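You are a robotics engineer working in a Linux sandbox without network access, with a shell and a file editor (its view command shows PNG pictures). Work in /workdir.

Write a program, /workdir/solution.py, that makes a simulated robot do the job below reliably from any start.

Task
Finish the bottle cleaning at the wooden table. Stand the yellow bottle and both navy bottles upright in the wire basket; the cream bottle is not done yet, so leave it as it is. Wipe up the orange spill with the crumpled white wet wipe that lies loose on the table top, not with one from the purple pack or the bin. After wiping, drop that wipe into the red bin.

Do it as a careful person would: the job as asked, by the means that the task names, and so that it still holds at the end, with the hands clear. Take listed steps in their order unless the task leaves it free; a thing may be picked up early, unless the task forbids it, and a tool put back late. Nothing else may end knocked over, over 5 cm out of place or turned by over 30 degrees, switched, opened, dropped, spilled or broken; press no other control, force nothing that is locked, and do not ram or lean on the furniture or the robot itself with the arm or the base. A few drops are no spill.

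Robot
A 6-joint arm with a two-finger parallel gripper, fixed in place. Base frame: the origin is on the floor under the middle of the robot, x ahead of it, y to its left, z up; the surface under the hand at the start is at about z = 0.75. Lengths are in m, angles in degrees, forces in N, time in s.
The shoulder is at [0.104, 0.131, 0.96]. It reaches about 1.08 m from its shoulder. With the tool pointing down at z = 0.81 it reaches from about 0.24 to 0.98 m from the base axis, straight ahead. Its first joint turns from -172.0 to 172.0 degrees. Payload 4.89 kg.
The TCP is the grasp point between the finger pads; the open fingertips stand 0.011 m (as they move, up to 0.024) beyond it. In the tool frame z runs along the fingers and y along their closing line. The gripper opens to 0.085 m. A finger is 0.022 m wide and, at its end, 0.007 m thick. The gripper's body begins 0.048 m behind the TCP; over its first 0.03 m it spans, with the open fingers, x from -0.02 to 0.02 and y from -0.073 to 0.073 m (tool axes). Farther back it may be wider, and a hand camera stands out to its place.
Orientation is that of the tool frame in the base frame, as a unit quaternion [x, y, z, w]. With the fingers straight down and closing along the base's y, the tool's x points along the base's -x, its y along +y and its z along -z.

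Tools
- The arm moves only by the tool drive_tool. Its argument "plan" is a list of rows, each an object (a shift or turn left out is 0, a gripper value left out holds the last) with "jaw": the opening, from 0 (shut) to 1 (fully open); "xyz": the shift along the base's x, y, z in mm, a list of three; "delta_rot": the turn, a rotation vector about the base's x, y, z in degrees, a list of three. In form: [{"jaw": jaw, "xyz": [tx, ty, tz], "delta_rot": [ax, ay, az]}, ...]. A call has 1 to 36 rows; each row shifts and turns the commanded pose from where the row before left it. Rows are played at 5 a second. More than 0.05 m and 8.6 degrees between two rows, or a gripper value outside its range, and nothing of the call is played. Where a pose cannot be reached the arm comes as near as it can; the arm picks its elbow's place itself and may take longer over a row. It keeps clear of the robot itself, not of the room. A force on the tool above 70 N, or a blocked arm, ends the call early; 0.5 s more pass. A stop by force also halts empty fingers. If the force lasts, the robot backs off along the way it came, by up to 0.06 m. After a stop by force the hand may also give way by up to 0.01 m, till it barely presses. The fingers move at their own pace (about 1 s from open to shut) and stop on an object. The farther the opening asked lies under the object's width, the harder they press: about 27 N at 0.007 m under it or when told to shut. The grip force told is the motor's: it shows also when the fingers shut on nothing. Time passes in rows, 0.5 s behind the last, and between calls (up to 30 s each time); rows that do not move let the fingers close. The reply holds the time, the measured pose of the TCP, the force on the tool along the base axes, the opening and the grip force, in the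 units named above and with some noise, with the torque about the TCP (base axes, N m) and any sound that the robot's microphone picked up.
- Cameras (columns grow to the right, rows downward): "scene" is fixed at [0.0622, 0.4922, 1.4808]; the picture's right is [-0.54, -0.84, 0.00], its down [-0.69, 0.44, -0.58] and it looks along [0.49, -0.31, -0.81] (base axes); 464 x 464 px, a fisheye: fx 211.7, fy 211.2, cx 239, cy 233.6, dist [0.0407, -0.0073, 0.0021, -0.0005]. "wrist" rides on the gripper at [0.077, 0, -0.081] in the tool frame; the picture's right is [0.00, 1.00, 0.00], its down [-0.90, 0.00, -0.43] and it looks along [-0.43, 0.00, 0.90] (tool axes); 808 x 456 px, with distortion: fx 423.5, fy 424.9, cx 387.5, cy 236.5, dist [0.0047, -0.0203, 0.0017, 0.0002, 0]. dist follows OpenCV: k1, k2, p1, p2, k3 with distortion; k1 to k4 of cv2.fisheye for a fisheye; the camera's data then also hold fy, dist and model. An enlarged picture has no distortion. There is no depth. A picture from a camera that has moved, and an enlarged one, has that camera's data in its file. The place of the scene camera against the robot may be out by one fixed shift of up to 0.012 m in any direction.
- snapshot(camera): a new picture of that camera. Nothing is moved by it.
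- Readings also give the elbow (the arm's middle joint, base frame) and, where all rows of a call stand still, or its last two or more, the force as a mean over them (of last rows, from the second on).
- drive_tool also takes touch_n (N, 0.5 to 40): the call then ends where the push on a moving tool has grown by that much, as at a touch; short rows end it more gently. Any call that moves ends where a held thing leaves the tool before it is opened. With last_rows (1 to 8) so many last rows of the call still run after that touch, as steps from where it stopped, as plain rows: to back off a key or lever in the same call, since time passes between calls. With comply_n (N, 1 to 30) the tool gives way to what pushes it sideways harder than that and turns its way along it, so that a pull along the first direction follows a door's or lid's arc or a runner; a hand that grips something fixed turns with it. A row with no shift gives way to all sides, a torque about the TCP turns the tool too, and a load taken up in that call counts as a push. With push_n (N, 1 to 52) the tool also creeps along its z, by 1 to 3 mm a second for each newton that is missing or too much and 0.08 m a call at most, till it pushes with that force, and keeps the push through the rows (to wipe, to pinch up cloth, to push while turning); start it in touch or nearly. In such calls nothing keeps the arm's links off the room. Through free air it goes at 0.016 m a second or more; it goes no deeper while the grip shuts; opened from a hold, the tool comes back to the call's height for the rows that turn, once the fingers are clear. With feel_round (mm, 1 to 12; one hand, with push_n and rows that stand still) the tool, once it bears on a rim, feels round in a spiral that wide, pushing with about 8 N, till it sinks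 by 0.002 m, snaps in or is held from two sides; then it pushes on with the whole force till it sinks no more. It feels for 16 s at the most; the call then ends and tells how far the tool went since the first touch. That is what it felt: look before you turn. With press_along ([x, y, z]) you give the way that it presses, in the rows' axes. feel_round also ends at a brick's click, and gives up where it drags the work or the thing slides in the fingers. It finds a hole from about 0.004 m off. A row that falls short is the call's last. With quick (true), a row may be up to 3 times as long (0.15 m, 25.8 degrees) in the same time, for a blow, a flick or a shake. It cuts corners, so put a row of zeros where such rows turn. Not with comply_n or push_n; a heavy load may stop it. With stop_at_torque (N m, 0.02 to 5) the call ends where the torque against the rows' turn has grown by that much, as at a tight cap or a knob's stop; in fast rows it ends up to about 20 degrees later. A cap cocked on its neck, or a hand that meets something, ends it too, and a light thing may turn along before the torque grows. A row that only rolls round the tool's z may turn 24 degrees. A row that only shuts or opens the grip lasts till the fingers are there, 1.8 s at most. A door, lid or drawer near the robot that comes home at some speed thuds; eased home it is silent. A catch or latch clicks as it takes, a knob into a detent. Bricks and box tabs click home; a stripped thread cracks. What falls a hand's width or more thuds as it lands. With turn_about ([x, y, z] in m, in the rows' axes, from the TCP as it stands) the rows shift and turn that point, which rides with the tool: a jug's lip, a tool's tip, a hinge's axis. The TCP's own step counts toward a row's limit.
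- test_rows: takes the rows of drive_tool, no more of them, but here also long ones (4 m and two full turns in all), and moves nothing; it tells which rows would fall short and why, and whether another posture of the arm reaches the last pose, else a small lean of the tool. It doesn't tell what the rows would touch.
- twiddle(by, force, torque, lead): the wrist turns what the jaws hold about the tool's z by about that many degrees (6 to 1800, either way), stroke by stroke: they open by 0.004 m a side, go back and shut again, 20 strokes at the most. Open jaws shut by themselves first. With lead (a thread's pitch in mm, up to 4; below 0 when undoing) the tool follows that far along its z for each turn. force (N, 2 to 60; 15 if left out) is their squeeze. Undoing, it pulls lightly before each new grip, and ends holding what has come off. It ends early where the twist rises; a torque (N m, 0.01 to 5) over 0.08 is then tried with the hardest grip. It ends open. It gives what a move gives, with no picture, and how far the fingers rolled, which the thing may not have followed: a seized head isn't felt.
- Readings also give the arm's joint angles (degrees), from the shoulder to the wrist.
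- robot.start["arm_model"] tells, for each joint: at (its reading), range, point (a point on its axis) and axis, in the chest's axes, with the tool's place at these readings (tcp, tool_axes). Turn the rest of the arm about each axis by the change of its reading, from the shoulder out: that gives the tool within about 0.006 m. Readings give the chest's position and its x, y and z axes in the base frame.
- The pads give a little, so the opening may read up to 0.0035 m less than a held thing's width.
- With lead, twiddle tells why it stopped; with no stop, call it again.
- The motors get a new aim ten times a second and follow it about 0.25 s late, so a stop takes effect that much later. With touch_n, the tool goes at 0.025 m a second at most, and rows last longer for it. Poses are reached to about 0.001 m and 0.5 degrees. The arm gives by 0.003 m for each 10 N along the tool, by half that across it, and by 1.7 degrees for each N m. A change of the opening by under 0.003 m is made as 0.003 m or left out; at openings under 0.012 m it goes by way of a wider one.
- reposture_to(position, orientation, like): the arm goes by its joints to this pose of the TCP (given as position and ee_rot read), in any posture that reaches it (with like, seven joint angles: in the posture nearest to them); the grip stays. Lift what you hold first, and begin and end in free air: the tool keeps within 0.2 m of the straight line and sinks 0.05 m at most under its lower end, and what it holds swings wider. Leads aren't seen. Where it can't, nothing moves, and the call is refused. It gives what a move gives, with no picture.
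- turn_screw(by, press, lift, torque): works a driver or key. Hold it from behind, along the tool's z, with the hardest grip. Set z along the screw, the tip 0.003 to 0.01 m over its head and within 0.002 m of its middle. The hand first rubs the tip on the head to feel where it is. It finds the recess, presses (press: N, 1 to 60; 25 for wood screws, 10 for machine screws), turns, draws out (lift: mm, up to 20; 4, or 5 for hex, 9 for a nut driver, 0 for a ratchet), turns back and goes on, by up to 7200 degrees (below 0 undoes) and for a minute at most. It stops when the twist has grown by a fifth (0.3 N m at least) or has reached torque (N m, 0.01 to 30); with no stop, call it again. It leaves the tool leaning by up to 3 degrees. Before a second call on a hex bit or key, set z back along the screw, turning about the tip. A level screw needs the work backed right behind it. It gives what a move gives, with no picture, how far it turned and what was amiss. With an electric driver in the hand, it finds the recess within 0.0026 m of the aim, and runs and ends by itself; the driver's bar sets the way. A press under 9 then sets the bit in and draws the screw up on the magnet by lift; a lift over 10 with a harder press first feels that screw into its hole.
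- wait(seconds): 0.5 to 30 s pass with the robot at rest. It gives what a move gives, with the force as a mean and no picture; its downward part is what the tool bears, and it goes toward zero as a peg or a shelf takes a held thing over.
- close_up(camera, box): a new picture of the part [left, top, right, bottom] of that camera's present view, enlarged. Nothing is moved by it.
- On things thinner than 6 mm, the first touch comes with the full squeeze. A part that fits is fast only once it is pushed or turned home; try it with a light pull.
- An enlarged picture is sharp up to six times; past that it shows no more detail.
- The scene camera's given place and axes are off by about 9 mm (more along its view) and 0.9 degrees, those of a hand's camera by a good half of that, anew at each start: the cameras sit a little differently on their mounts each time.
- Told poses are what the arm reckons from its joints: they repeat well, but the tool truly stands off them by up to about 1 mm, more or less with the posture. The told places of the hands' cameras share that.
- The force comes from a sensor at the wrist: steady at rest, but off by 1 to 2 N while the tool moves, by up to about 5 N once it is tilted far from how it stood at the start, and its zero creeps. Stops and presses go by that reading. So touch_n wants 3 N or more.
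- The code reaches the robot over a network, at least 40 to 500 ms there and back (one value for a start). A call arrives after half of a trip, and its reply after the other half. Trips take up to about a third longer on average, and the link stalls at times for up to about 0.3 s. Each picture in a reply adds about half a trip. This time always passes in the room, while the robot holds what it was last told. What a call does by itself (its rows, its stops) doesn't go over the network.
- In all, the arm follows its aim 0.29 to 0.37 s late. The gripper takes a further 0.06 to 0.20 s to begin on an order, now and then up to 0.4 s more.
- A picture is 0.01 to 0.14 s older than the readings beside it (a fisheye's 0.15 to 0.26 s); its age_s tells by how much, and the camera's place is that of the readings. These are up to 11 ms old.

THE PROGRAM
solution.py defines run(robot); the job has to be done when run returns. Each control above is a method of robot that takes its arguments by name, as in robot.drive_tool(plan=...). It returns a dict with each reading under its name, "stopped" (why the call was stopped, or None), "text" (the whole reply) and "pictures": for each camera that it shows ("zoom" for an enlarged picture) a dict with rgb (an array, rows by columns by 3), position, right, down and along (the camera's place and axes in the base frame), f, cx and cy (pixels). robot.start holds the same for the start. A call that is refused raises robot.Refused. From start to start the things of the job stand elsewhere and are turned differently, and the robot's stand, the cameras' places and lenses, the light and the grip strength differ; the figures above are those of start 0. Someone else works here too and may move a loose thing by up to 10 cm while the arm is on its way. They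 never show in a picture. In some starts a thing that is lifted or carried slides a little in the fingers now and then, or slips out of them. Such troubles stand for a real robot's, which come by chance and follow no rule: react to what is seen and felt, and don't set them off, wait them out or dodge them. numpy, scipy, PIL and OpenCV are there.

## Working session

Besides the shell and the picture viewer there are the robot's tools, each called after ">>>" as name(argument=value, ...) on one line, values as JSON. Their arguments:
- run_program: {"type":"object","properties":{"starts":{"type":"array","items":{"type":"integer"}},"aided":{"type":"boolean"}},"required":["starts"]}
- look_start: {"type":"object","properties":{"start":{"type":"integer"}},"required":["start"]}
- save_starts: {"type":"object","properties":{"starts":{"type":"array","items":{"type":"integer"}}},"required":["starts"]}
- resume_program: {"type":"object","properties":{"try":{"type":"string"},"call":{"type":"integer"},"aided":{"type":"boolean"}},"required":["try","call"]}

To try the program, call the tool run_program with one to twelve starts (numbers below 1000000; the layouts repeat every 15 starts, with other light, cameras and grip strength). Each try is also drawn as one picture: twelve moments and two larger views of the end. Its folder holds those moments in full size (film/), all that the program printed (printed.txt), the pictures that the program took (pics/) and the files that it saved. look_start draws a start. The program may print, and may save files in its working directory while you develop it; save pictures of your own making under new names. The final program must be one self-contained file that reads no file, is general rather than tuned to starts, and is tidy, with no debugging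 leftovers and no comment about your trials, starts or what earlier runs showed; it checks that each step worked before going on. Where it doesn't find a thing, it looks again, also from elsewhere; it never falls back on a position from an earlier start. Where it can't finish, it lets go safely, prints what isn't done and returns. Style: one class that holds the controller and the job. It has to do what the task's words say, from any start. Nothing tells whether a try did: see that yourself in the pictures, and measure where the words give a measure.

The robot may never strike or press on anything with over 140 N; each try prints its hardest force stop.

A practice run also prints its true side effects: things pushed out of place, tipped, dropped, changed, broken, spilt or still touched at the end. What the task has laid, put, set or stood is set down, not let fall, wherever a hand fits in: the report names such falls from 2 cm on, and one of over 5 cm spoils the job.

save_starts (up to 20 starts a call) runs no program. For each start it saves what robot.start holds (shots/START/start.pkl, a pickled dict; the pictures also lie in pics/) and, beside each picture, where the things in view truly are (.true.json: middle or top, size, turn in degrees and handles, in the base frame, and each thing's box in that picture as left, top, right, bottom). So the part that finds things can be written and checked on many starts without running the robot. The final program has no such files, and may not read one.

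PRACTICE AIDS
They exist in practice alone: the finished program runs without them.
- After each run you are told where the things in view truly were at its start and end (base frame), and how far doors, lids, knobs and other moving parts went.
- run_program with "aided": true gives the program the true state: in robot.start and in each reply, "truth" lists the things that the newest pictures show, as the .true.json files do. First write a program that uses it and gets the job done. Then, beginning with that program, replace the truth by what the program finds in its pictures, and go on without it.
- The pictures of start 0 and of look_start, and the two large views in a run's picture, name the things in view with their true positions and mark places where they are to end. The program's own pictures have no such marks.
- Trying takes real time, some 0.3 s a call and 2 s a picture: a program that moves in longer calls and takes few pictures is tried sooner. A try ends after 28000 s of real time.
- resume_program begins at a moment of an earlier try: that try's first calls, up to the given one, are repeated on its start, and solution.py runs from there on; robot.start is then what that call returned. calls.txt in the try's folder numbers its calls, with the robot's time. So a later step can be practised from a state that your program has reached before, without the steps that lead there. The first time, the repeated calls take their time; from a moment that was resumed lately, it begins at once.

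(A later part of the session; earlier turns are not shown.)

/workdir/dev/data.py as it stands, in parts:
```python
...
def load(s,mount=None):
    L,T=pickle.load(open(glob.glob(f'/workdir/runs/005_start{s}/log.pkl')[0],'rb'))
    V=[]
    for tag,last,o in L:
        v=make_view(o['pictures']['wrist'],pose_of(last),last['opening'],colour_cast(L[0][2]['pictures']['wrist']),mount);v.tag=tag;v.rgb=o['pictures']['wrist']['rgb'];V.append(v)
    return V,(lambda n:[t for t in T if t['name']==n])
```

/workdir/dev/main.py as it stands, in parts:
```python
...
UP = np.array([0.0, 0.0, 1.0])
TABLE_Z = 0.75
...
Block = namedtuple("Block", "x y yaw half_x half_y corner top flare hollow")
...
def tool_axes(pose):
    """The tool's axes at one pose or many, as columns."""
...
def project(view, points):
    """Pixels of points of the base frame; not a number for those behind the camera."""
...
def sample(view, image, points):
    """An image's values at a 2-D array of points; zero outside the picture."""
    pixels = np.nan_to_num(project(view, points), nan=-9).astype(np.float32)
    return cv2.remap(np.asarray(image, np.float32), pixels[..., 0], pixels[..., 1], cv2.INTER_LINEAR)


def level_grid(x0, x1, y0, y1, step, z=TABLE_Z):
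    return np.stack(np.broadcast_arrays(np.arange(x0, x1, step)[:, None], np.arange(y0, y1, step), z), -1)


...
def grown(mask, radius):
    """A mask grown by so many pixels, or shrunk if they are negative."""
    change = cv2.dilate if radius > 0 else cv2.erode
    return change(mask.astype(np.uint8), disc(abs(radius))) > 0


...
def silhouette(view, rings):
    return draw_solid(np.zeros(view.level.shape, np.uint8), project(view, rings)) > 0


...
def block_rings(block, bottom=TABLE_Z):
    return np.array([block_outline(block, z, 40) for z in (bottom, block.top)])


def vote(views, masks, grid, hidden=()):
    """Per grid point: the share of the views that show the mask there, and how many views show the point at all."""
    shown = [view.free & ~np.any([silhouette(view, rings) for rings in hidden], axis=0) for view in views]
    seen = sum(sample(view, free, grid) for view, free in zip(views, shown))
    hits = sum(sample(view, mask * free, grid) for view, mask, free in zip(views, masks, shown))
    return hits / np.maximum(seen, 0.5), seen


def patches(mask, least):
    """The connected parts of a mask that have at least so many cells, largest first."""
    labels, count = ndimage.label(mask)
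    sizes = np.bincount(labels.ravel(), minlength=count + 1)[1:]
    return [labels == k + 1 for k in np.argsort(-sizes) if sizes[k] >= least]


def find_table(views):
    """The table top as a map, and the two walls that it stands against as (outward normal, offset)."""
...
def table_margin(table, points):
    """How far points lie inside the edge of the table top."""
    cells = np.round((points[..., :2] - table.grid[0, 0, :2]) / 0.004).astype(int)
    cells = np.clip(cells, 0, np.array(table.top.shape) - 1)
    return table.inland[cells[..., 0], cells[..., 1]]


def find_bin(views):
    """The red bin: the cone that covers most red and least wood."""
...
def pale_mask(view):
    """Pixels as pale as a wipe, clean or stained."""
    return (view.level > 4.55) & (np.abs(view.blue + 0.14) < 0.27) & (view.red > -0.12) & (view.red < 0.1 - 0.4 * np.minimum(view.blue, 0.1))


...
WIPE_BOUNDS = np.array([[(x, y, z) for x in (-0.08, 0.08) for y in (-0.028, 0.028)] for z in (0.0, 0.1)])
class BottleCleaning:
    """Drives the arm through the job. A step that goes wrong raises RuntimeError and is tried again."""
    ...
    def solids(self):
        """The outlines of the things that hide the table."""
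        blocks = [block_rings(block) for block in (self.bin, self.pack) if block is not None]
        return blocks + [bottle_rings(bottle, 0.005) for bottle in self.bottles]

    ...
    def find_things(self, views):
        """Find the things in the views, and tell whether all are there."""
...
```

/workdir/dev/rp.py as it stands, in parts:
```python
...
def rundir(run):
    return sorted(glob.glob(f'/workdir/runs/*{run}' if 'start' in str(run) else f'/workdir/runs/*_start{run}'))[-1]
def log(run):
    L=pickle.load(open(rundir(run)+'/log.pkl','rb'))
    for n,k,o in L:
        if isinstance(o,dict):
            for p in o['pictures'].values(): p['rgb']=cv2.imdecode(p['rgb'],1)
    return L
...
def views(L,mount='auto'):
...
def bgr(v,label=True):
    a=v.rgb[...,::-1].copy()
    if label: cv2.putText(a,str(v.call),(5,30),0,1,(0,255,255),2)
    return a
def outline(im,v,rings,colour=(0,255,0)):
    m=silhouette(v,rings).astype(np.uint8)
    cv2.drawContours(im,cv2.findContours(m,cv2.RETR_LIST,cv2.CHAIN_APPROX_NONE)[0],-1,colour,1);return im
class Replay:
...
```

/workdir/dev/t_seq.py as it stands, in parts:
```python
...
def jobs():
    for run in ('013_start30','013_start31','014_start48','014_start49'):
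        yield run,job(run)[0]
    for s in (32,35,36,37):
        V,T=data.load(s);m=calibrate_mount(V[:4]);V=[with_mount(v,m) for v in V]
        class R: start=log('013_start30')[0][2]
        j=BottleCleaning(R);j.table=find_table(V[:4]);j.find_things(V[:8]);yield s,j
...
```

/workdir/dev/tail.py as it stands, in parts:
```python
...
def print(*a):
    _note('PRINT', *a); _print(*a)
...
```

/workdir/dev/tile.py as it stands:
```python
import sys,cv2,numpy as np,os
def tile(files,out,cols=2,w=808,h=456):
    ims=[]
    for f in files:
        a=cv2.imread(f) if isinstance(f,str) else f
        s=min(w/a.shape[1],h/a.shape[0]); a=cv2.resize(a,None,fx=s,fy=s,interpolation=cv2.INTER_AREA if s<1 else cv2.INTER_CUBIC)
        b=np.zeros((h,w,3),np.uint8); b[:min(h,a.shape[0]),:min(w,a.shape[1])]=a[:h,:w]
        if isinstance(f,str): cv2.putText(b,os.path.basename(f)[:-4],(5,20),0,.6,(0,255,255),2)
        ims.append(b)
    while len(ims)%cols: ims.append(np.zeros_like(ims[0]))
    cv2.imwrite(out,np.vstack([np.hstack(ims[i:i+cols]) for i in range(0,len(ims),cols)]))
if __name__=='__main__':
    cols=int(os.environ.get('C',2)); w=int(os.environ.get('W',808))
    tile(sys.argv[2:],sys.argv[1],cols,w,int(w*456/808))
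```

View /workdir/dev/a.png

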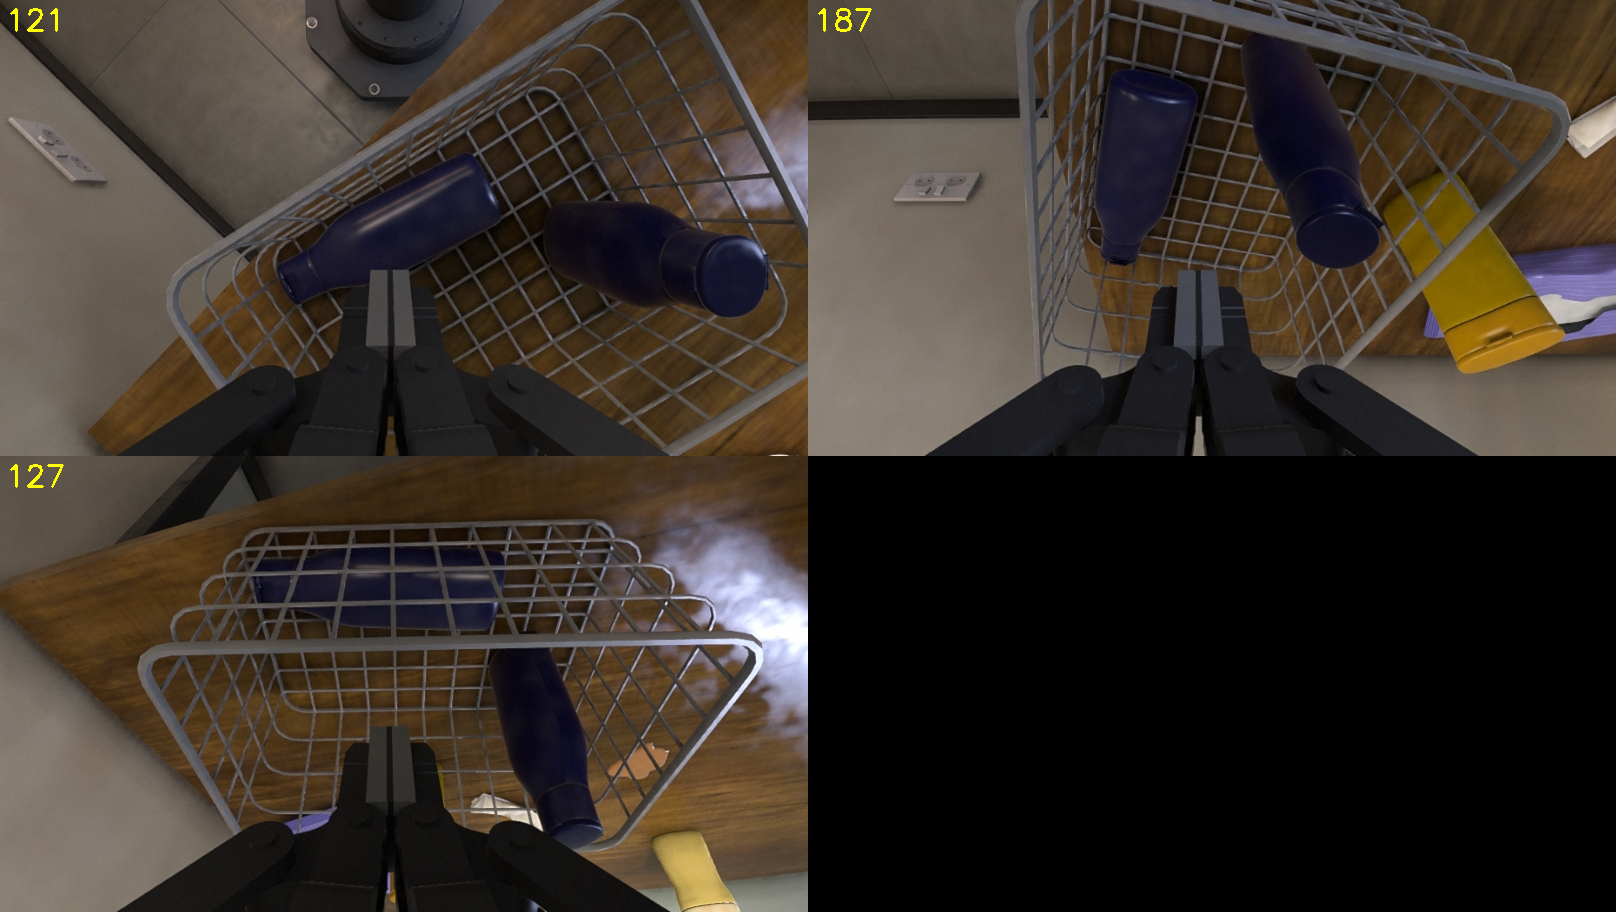

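```bash
cd /workdir/dev; cat > t_stain.py <<'E'
from rp import *
ims=[]
for run,lo,hi,c in (('018_start57',170,190,(.653,-.358,.76)),('018_start59',621,641,(.469,-.031,.76))):
    L=log(run);V=views(L[:30]+[(n,k,o if lo<=i+30<=hi or not isinstance(o,dict) else {**o,'pictures':{}}) for i,(n,k,o) in enumerate(L[30:hi+1])]);del L
    n=0
    for i,v in V.items():
        if i<lo: continue
        p=project(v,np.array(c))
        if not(60<p[0]<748 and 45<p[1]<400): continue
        x,y=p.astype(int);s=np.s_[max(y-60,0):y+60,max(x-75,0):x+75]
        a=bgr(v,False)[s];m=(pale_mask(v)[s][...,None]*np.uint8([255,255,255]))
        print(run,i,[np.round(q[y-3:y+4,x-3:x+4].mean(),2) for q in (v.level,v.red,v.blue)])
        if n<4: ims+=[a,m.astype(np.uint8)];n+=1
tile(ims,'a.png',4,400,320)
E
python3 t_stain.py
```

```text
018_start57 173 [np.float32(4.64), np.float32(0.1), np.float32(-0.08)]
018_start57 177 [np.float32(4.5), np.float32(0.09), np.float32(-0.09)]
018_start57 179 [np.float32(4.41), np.float32(0.08), np.float32(-0.07)]
018_start57 181 [np.float32(4.64), np.float32(0.08), np.float32(-0.09)]
018_start57 183 [np.float32(4.44), np.float32(0.23), np.float32(-0.92)]
018_start57 185 [np.float32(4.27), np.float32(0.04), np.float32(-0.03)]
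018_start59 624 [np.float32(4.48), np.float32(0.1), np.float32(-0.13)]
018_start59 626 [np.float32(4.62), np.float32(0.12), np.float32(-0.12)]
018_start59 628 [np.float32(4.44), np.float32(0.1), np.float32(-0.12)]
018_start59 632 [np.float32(4.39), np.float32(0.1), np.float32(-0.14)]
018_start59 634 [np.float32(4.45), np.float32(0.11), np.float32(-0.1)]
```

View /workdir/dev/a.png

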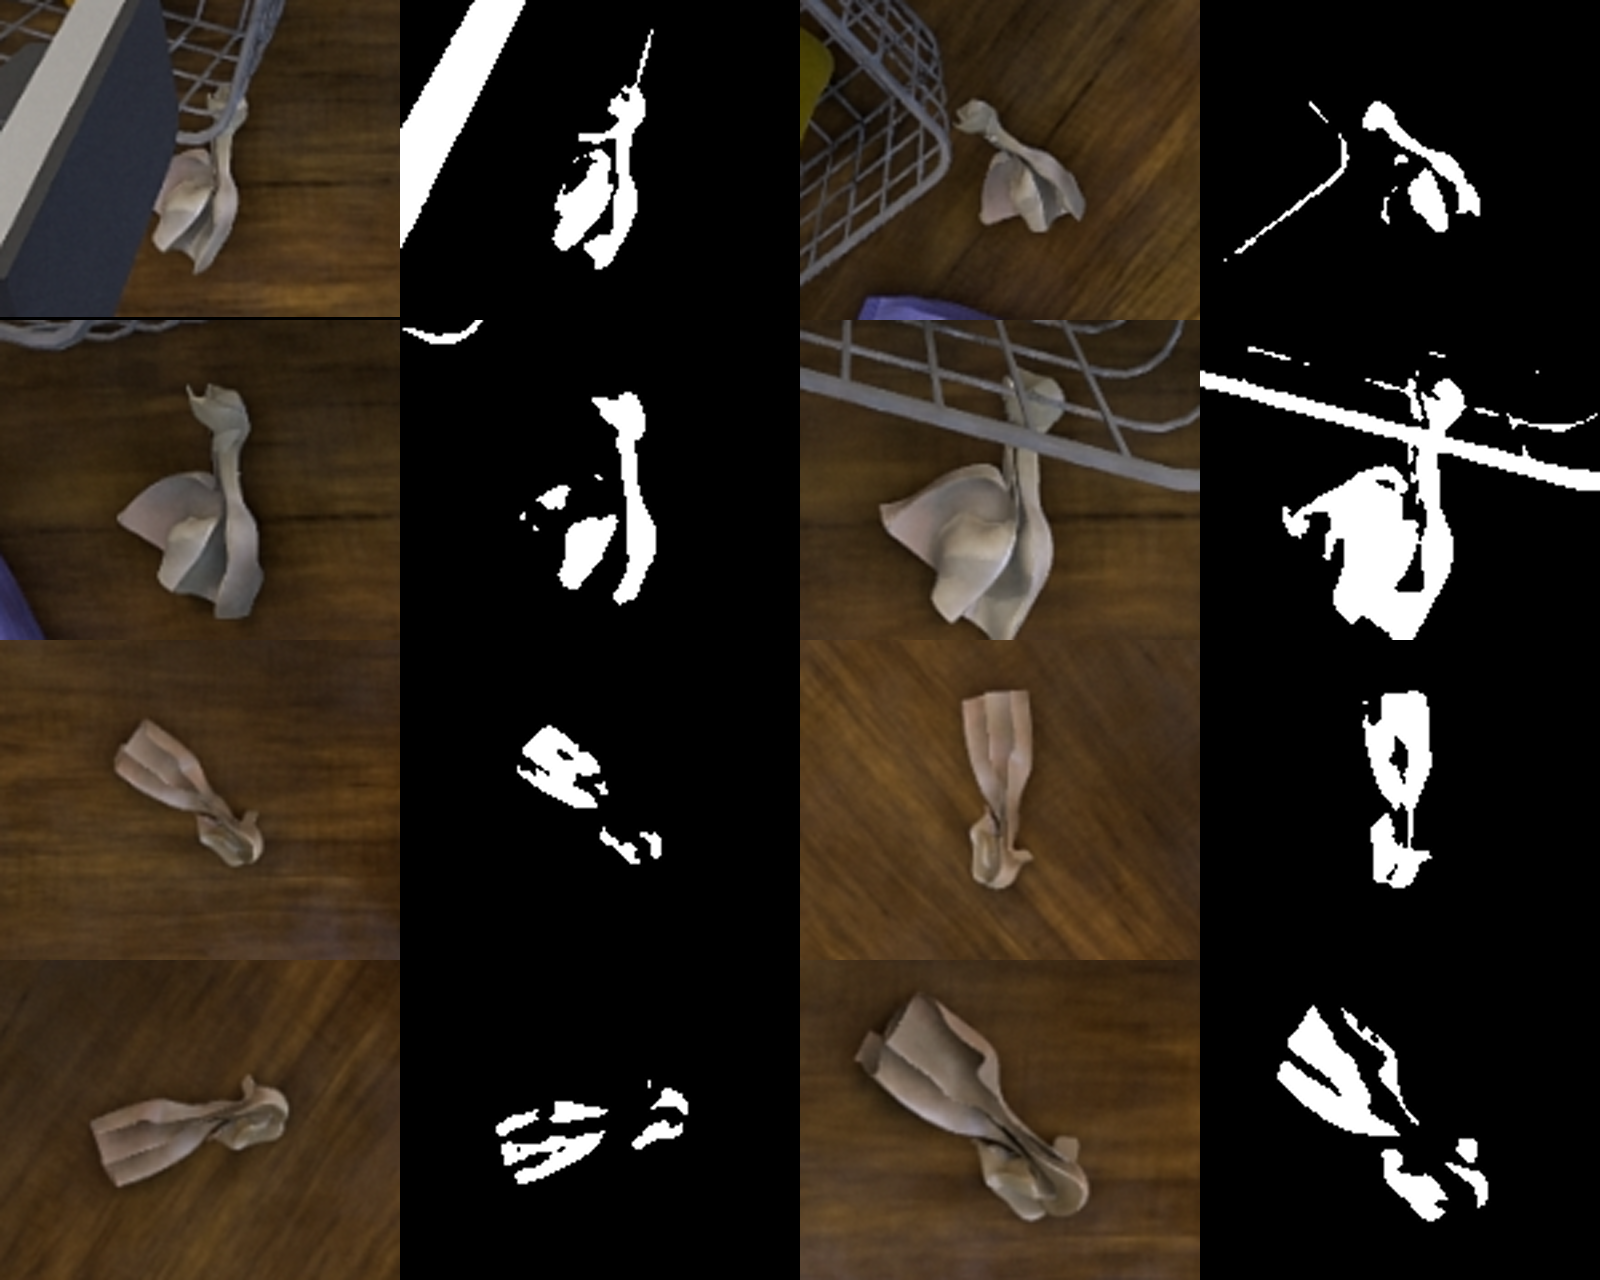

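```bash
cd /workdir/dev; cat >> rp.py <<'E'
def some(run,lo,hi):
    """views of the first survey and of calls lo..hi"""
    L=pickle.load(open(rundir(run)+'/log.pkl','rb'));out=[]
    for i,(n,k,o) in enumerate(L[:max(hi,14)+1]):
        if isinstance(o,dict):
            keep=i<=14 or lo<=i
            o={**o,'pictures':{q:{**p,'rgb':cv2.imdecode(p['rgb'],1)} for q,p in o['pictures'].items()} if keep else {}}
        out.append((n,k,o))
    V=views(out);return out,[v for i,v in V.items() if i<=14][:6],[v for i,v in V.items() if lo<=i]
E
cat > t_stain.py <<'E'
from rp import *
import main
def loose(view):
    return (view.level > 4.1) & (np.abs(view.blue + 0.15) < 0.28) & (view.red > -0.12) & (view.red < 0.2 - 0.4 * np.minimum(view.blue, 0.1))
def cands(views,table,hidden,f):
    grid = level_grid(0.15, 1.2, -0.9, 0.9, 0.003, TABLE_Z + 0.012)
    share, seen = vote(views, [f(view) for view in views], grid, hidden)
    mask = (share > 0.7) & (seen > min(len(views), 2) - 0.2) & (table_margin(table, grid) > 0.012)
    return [(int(p.sum()),grid[p].mean(0)[:2].round(3).tolist()) for p in patches(grown(grown(mask, -1), 2), 40)]
for run,lo,hi in [('018_start57',170,190),('018_start59',621,641),('018_start58',216,236)]+[(f'017_start{s}',0,0) for s in range(50,56)]+[('018_start56',0,0),('014_start48',0,0),('014_start49',0,0),('013_start31',0,0)]:
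    L,V,W=some(run,lo or 999,hi);j=BottleCleaning(Replay(L));j.table=find_table(V[:4]);j.find_things(V)
    print(run,j.wipe.mean(0)[:2],len(j.wipe),cands(V,j.table,j.solids(),loose),flush=True)
    if W:
        j.find_things(W);print('    used',len(W),cands(W,j.table,j.solids(),loose))
L,V,W=some('018_start57',140,143)
for v in W: print(v.call,v.pose,find_bin([v]))
E
python3 t_stain.py; python3 rp.py 018_start57 140 -145
```

```text
018_start57 [ 0.722 -0.285] 542 [(3965, [0.655, 0.308]), (784, [0.512, 0.458]), (763, [0.722, -0.286]), (749, [0.317, 0.401]), (600, [0.343, 0.51]), (288, [0.371, -0.35]), (157, [0.519, -0.315]), (150, [0.283, 0.284]), (125, [0.282, 0.478]), (117, [0.33, -0.487]), (96, [0.313, -0.624]), (86, [0.437, -0.496]), (59, [0.566, -0.48]), (59, [0.66, 0.151])]
    used 9 [(3461, [0.658, 0.319]), (1328, [0.328, 0.451]), (577, [0.669, -0.361]), (558, [0.523, 0.461]), (141, [0.283, 0.284]), (126, [0.281, 0.477]), (104, [0.442, 0.45]), (43, [0.57, 0.424])]
018_start59 [ 0.725 -0.29 ] 579 [(2029, [0.347, 0.265]), (1096, [0.306, -0.272]), (1081, [0.749, 0.155]), (1074, [0.494, -0.291]), (780, [0.725, -0.29]), (486, [0.293, -0.105]), (346, [0.632, 0.503]), (132, [0.565, 0.539]), (127, [0.289, -0.022]), (125, [0.47, -0.506]), (117, [0.404, -0.418]), (103, [0.685, 0.083]), (98, [0.309, 0.537]), (85, [0.36, -0.526]), (81, [0.305, 0.025]), (64, [0.312, -0.482]), (62, [0.28, 0.474]), (61, [0.284, -0.473]), (60, [0.425, -0.47]), (55, [0.322, -0.564]), (48, [0.286, -0.557]), (43, [0.442, -0.441]), (40, [0.337, -0.155])]
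    used 9 [(2029, [0.354, 0.271]), (1916, [0.717, 0.131]), (481, [0.463, -0.041]), (357, [0.632, 0.504]), (127, [0.566, 0.538]), (120, [0.311, 0.537]), (84, [0.577, 0.025]), (61, [0.275, -0.343]), (56, [0.28, 0.473]), (50, [0.304, -0.218]), (50, [0.3, -0.139])]
018_start58 [ 0.674 -0.34 ] 590 [(2914, [0.531, 0.373]), (1670, [0.41, -0.483]), (1197, [0.7, 0.126]), (803, [0.675, -0.339]), (795, [0.311, 0.326]), (286, [0.313, 0.436]), (223, [0.249, 0.162]), (220, [0.239, -0.379]), (214, [0.233, 0.345]), (204, [0.401, 0.371]), (167, [0.266, 0.485]), (158, [0.517, 0.488]), (102, [0.229, 0.423]), (102, [0.26, -0.102]), (90, [0.235, 0.208]), (62, [0.258, -0.017]), (51, [0.357, 0.47]), (45, [0.239, 0.249]), (44, [0.393, -0.467]), (40, [0.372, -0.432])]
    used 9 [(2789, [0.529, 0.379]), (1183, [0.701, 0.126]), (805, [0.31, 0.326]), (639, [0.632, -0.229]), (278, [0.313, 0.435]), (204, [0.573, -0.182]), (197, [0.401, 0.372]), (187, [0.231, 0.347]), (174, [0.266, 0.485]), (172, [0.251, 0.166]), (169, [0.519, 0.486]), (102, [0.231, 0.424]), (92, [0.234, 0.209]), (51, [0.446, 0.472]), (42, [0.375, 0.453]), (41, [0.357, 0.475])]
017_start50 [ 0.724 -0.29 ] 584 [(6004, [0.379, 0.227]), (1757, [0.613, 0.437]), (1015, [0.3, -0.452]), (789, [0.724, -0.29]), (737, [0.754, 0.151]), (653, [0.436, -0.488]), (595, [0.356, -0.248]), (329, [0.478, -0.315]), (273, [0.451, -0.377]), (228, [0.361, 0.479]), (203, [0.282, 0.396]), (172, [0.315, 0.534]), (144, [0.317, -0.579]), (115, [0.399, -0.429]), (109, [0.273, -0.228]), (88, [0.279, 0.473]), (59, [0.329, -0.193]), (51, [0.485, -0.53]), (49, [0.365, -0.541]), (45, [0.409, -0.388])]
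017_start51 [ 0.726 -0.289] 576 [(4144, [0.666, 0.277]), (781, [0.726, -0.29]), (602, [0.303, -0.14]), (538, [0.327, -0.253]), (486, [0.345, 0.38]), (304, [0.436, -0.475]), (293, [0.505, 0.483]), (274, [0.466, -0.492]), (237, [0.318, -0.564]), (225, [0.292, 0.131]), (209, [0.284, 0.393]), (199, [0.315, 0.535]), (183, [0.546, -0.342]), (177, [0.359, 0.473]), (153, [0.309, -0.078]), (106, [0.276, -0.236]), (96, [0.281, 0.473]), (81, [0.573, 0.441]), (81, [0.466, -0.238]), (80, [0.99, -0.362]), (64, [0.276, -0.034]), (61, [0.424, -0.217]), (59, [0.331, -0.115]), (51, [0.317, -0.492]), (49, [0.435, -0.251]), (48, [0.292, -0.475]), (46, [0.292, 0.26]), (41, [0.478, -0.429]), (40, [0.34, -0.514])]
017_start52 [ 0.722 -0.289] 558 [(2171, [0.618, 0.4]), (1619, [0.737, 0.16]), (772, [0.723, -0.289]), (275, [0.29, -0.202]), (87, [0.347, -0.282]), (78, [0.281, -0.022]), (72, [0.661, 0.139]), (52, [0.566, 0.257]), (51, [0.569, 0.422]), (42, [0.665, 0.107]), (41, [0.581, 0.294])]
017_start53 [ 0.675 -0.341] 556 [(3999, [0.323, 0.217]), (1622, [0.496, 0.415]), (773, [0.676, -0.341]), (691, [0.24, -0.553]), (677, [0.721, 0.123]), (470, [0.416, -0.469]), (258, [0.316, 0.435]), (240, [0.235, 0.345]), (166, [0.585, 0.373]), (154, [0.268, 0.486]), (133, [0.516, 0.489]), (113, [0.258, -0.104]), (101, [0.232, 0.425]), (95, [0.237, 0.21]), (78, [0.39, -0.552]), (71, [0.391, -0.525]), (69, [0.392, -0.497]), (57, [0.566, -0.58]), (53, [0.566, -0.614]), (51, [0.445, 0.475]), (43, [0.254, -0.494])]
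017_start54 [ 0.777 -0.291] 599 [(2805, [0.725, 0.104]), (2123, [0.392, 0.267]), (1483, [0.408, -0.504]), (809, [0.776, -0.292]), (629, [0.677, 0.484]), (248, [0.404, -0.287]), (182, [0.334, 0.397]), (145, [0.561, -0.655]), (142, [0.343, -0.147]), (137, [0.696, -0.031]), (135, [0.617, 0.538]), (122, [0.389, -0.218]), (100, [0.328, -0.239]), (97, [0.535, -0.617]), (95, [0.553, 0.012]), (83, [0.505, 0.482]), (79, [0.33, 0.473]), (72, [0.506, -0.611]), (69, [0.351, 0.531]), (52, [0.547, 0.52]), (50, [0.998, 0.178]), (45, [0.324, -0.554])]
017_start55 [ 0.724 -0.338] 554 [(8245, [0.554, 0.277]), (766, [0.724, -0.338]), (684, [0.47, 0.193]), (286, [0.362, 0.436]), (222, [0.282, 0.347]), (205, [0.318, 0.17]), (164, [0.314, 0.485]), (155, [0.656, 0.079]), (137, [0.567, 0.488]), (114, [0.683, 0.038]), (109, [0.28, 0.425]), (108, [0.309, -0.547]), (98, [0.486, 0.142]), (82, [0.284, 0.212]), (77, [0.48, 0.067])]
018_start56 [ 0.727 -0.288] 591 [(3165, [0.339, 0.34]), (2169, [0.717, 0.123]), (1594, [0.307, -0.177]), (1411, [0.46, -0.463]), (846, [0.326, -0.511]), (816, [0.726, -0.289]), (294, [0.578, 0.029]), (259, [0.543, -0.332]), (233, [0.645, -0.018]), (134, [0.517, -0.263]), (132, [0.282, 0.474]), (125, [0.535, 0.088]), (105, [0.402, -0.441]), (103, [0.42, -0.061]), (92, [0.277, -0.033]), (83, [0.343, -0.389]), (72, [0.551, -0.102]), (72, [0.457, -0.354]), (57, [0.284, 0.258]), (55, [0.668, -0.119]), (55, [0.537, 0.05]), (54, [0.694, 0.029]), (52, [0.288, 0.301]), (48, [0.392, -0.099]), (48, [0.427, -0.228]), (47, [0.638, -0.305]), (44, [0.493, -0.231]), (41, [0.374, -0.137])]
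014_start48 [ 0.775 -0.238] 584 [(784, [0.774, -0.239]), (685, [0.341, -0.36]), (527, [0.505, -0.315]), (430, [0.689, 0.321]), (414, [0.753, 0.22]), (245, [0.683, 0.546]), (179, [0.688, 0.426]), (167, [0.706, 0.169]), (97, [0.333, 0.159]), (95, [0.323, -0.175]), (68, [0.674, 0.47]), (45, [0.541, -0.61])]
014_start49 [ 0.673 -0.289] 578 [(4265, [0.632, 0.171]), (2631, [0.396, -0.343]), (2003, [0.304, -0.066]), (771, [0.673, -0.289]), (702, [0.27, 0.133]), (493, [0.334, -0.514]), (463, [0.575, 0.505]), (261, [0.939, -0.38]), (247, [0.232, 0.395]), (244, [0.288, -0.211]), (241, [0.266, 0.536]), (188, [0.596, -0.027]), (180, [0.233, -0.457]), (176, [0.226, -0.238]), (148, [0.992, -0.484]), (140, [0.479, -0.515]), (130, [0.311, 0.507]), (121, [0.479, 0.092]), (118, [0.505, -0.555]), (116, [0.453, 0.017]), (109, [0.23, 0.474]), (95, [1.001, -0.446]), (89, [0.295, -0.504]), (82, [0.403, 0.036]), (79, [0.321, -0.468]), (76, [0.393, -0.199]), (74, [0.679, -0.438]), (74, [0.896, 0.181]), (73, [0.273, -0.481]), (73, [0.416, -0.482]), (69, [0.646, 0.032]), (68, [0.577, 0.022]), (64, [0.445, -0.483]), (64, [0.244, -0.559]), (62, [0.495, -0.1]), (61, [0.99, -0.387]), (54, [0.246, 0.202]), (49, [0.513, -0.14]), (48, [0.332, -0.18]), (43, [0.346, -0.559])]
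013_start31 [ 0.675 -0.289] 558 [(1438, [0.704, 0.167]), (782, [0.676, -0.289]), (737, [0.586, 0.441]), (450, [0.3, 0.499]), (297, [0.286, 0.386]), (231, [0.235, 0.395]), (162, [0.379, -0.372]), (131, [0.237, -0.183]), (119, [0.233, 0.473]), (79, [0.636, 0.087]), (66, [0.255, 0.205]), (58, [0.282, 0.444]), (51, [0.281, -0.291]), (45, [0.241, 0.263]), (41, [0.445, -0.346])]
142 [  0.64   -0.35    1.026 -15.535 -20.206] None
[142, 144]
```

```bash
cd /workdir/dev; cat > mkw.py <<'E'
from rp import *
D=[]
for run,lo,hi in [('018_start57',170,190),('018_start59',621,641),('018_start58',216,236)]+[(f'017_start{s}',0,0) for s in range(50,56)]+[('018_start56',0,0),('014_start48',0,0),('014_start49',0,0),('013_start31',0,0)]:
    L,V,W=some(run,lo or 999,hi);j=BottleCleaning(Replay(L));j.table=find_table(V[:4])
    for tag,U in (('first',V),('used',W)):
        if U:
            j.find_things(U)
            for v in U: v.truth=None
            pickle.dump((U,j.table,j.solids(),tuple(j.basket),j.wipe),open(f'/tmp/w_{run}_{tag}.pkl','wb'))
E
python3 mkw.py; cat > t_stain.py <<'E'
from rp import *
def loose(view):
    side = int(view.lens[0, 0] * 0.09 / max(view.place[2] - TABLE_Z, 0.1))
    contrast = cv2.morphologyEx(view.level + view.blue, cv2.MORPH_TOPHAT, np.ones((side, side), np.uint8))
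    return (contrast > C) & (view.level > 4.1) & (np.abs(view.blue + 0.15) < 0.28) & (view.red > -0.12) & (view.red < 0.2 - 0.4 * np.minimum(view.blue, 0.1))
def cands(views,table,hidden,f):
    grid = level_grid(0.15, 1.2, -0.9, 0.9, 0.003, TABLE_Z + 0.012)
    share, seen = vote(views, [f(view) for view in views], grid, hidden)
    mask = (share > 0.7) & (seen > min(len(views), 2) - 0.2) & (table_margin(table, grid) > 0.012)
    return [(int(p.sum()),grid[p].mean(0)[:2].round(2).tolist(),round(float(seen[p].mean()),1)) for p in patches(grown(grown(mask, -1), 2), 80)][:4]
for f in sorted(glob.glob('/tmp/w_*.pkl')):
    U,table,hid,bk,w=pickle.load(open(f,'rb'))
    for C in (.8,1.1): print(f[7:-4],C,cands(U,table,hid+[block_rings(Block(*bk))],loose))
E
python3 t_stain.py
```

```text
013_start31_first 0.8 [(765, [0.68, -0.29], 4.0)]
013_start31_first 1.1 [(739, [0.68, -0.29], 4.0)]
014_start48_first 0.8 [(758, [0.77, -0.24], 3.4)]
014_start48_first 1.1 [(727, [0.77, -0.24], 3.4)]
014_start49_first 0.8 [(741, [0.67, -0.29], 4.0)]
014_start49_first 1.1 [(711, [0.67, -0.29], 4.0)]
017_start50_first 0.8 [(757, [0.72, -0.29], 3.9)]
017_start50_first 1.1 [(721, [0.72, -0.29], 3.9)]
017_start51_first 0.8 [(752, [0.73, -0.29], 3.8)]
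017_start51_first 1.1 [(718, [0.73, -0.29], 3.8)]
017_start52_first 0.8 [(751, [0.72, -0.29], 3.9)]
017_start52_first 1.1 [(716, [0.72, -0.29], 3.9)]
017_start53_first 0.8 [(757, [0.68, -0.34], 3.5)]
017_start53_first 1.1 [(727, [0.68, -0.34], 3.5)]
017_start54_first 0.8 [(772, [0.78, -0.29], 3.3)]
017_start54_first 1.1 [(744, [0.78, -0.29], 3.3)]
017_start55_first 0.8 [(756, [0.72, -0.34], 3.8)]
017_start55_first 1.1 [(730, [0.72, -0.34], 3.8)]
018_start56_first 0.8 [(755, [0.73, -0.29], 3.9)]
018_start56_first 1.1 [(726, [0.73, -0.29], 3.9)]
018_start57_first 0.8 [(745, [0.72, -0.29], 3.8)]
018_start57_first 1.1 [(711, [0.72, -0.29], 3.8)]
018_start57_used 0.8 [(575, [0.67, -0.36], 4.8)]
018_start57_used 1.1 [(555, [0.67, -0.36], 4.8)]
018_start58_first 0.8 [(769, [0.67, -0.34], 3.7)]
018_start58_first 1.1 [(736, [0.67, -0.34], 3.7)]
018_start58_used 0.8 [(593, [0.63, -0.23], 5.0), (152, [0.57, -0.18], 4.7)]
018_start58_used 1.1 [(555, [0.63, -0.23], 5.0)]
018_start59_first 0.8 [(751, [0.72, -0.29], 3.9)]
018_start59_first 1.1 [(723, [0.72, -0.29], 3.9)]
018_start59_used 0.8 [(311, [0.45, -0.05], 5.0), (113, [0.49, -0.01], 5.0)]
018_start59_used 1.1 [(263, [0.45, -0.06], 5.0)]
```

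View /workdir/dev/a.png

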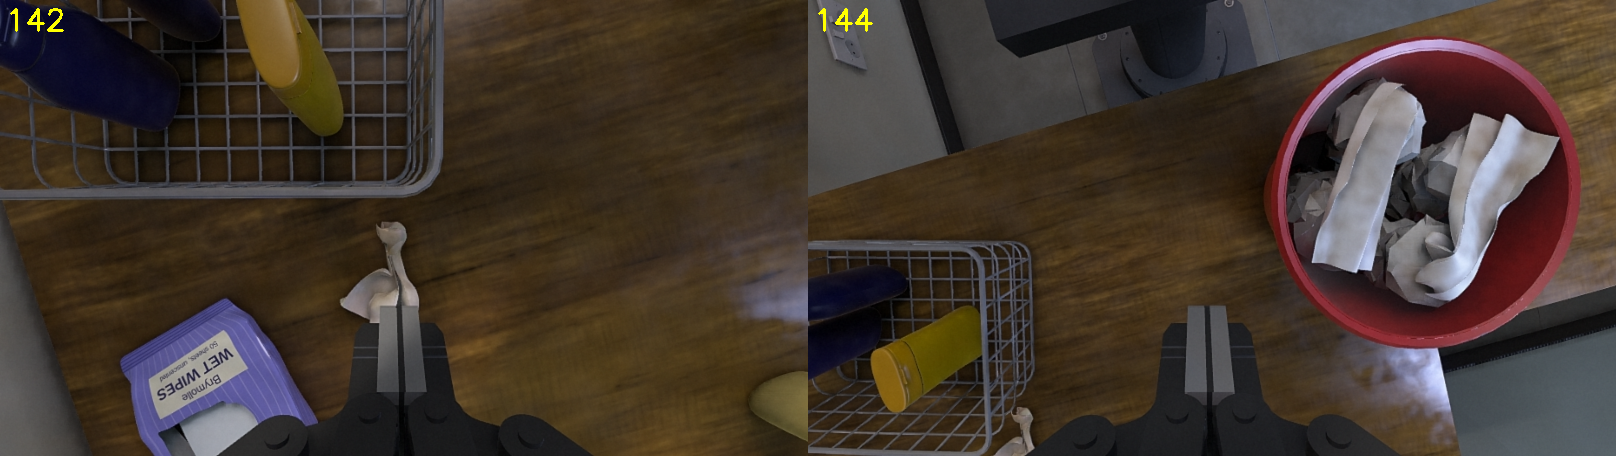

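```bash
cd /workdir/dev; python3 - <<'E'
from rp import *
L,V,W=some('018_start57',144,144)
v=W[0];print(v.pose,find_bin([v]),find_bin(V))
b=find_bin(V);im=bgr(v);outline(im,v,block_rings(b));m=v.colours['red'].astype(np.uint8)*255;w=v.colours['wood'].astype(np.uint8)*255
tile([im,np.dstack([m*0,w,m])],'a.png',2,808,456)
E
```

```text
[  0.445  -0.047   1.197 -14.913 -19.752] Block(x=np.float64(0.4434374999999997), y=np.float64(0.126250000000001), yaw=0, half_x=0.116, half_y=0.116, corner=0.116, top=0.992, flare=0.11, hollow=False) Block(x=np.float64(0.44187499999999974), y=np.float64(0.129375000000001), yaw=0, half_x=0.116, half_y=0.116, corner=0.116, top=0.992, flare=0.11, hollow=False)
```

```bash
cd /workdir/dev; python3 - <<'E'
from rp import *
L,V,W=some('018_start57',144,144)
v=W[0];v.free&=~silhouette(v,v.pose[:3]+WIPE_BOUNDS@tool_axes(v.pose).T);print(find_bin([v]))
grid = level_grid(0.1, 1.2, -0.9, 0.9, 0.01)
votes = sum(sample(v, v.colours["red"] & v.free, grid + UP * z) for z in (0.05, 0.14, 0.23))
print(grid.reshape(-1, 3)[cv2.GaussianBlur(votes, (0, 0), 7).argmax(), :2])
for i in range(136,147): print(i,L[i][0],L[i][2].get('position'),L[i][2].get('opening'))
b=find_bin([v]) or find_bin(V);im=bgr(v);outline(im,v,block_rings(b));m=v.colours['red'].astype(np.uint8)*255;w=v.colours['wood'].astype(np.uint8)*255
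tile([im,np.dstack([(~v.free).astype(np.uint8)*255,w,m])],'a.png',2,808,456)
E
```

```text
None
[0.54 0.25]
136 drive_tool [0.6718, -0.0888, 1.0321] 0.0027
137 drive_tool [0.6424, 0.0796, 1.0257] 0.0027
138 snapshot None None
139 drive_tool [0.6401, -0.3497, 1.0262] 0.0027
140 drive_tool [0.64, -0.3497, 1.0263] 0.0604
141 drive_tool [0.64, -0.3497, 1.0263] 0.0
142 snapshot None None
143 drive_tool [0.4448, -0.0468, 1.197] 0.0
144 snapshot None NoneTraceback (most recent call last):
  File "<stdin>", line 7, in <module>
IndexError: list index out of range
```

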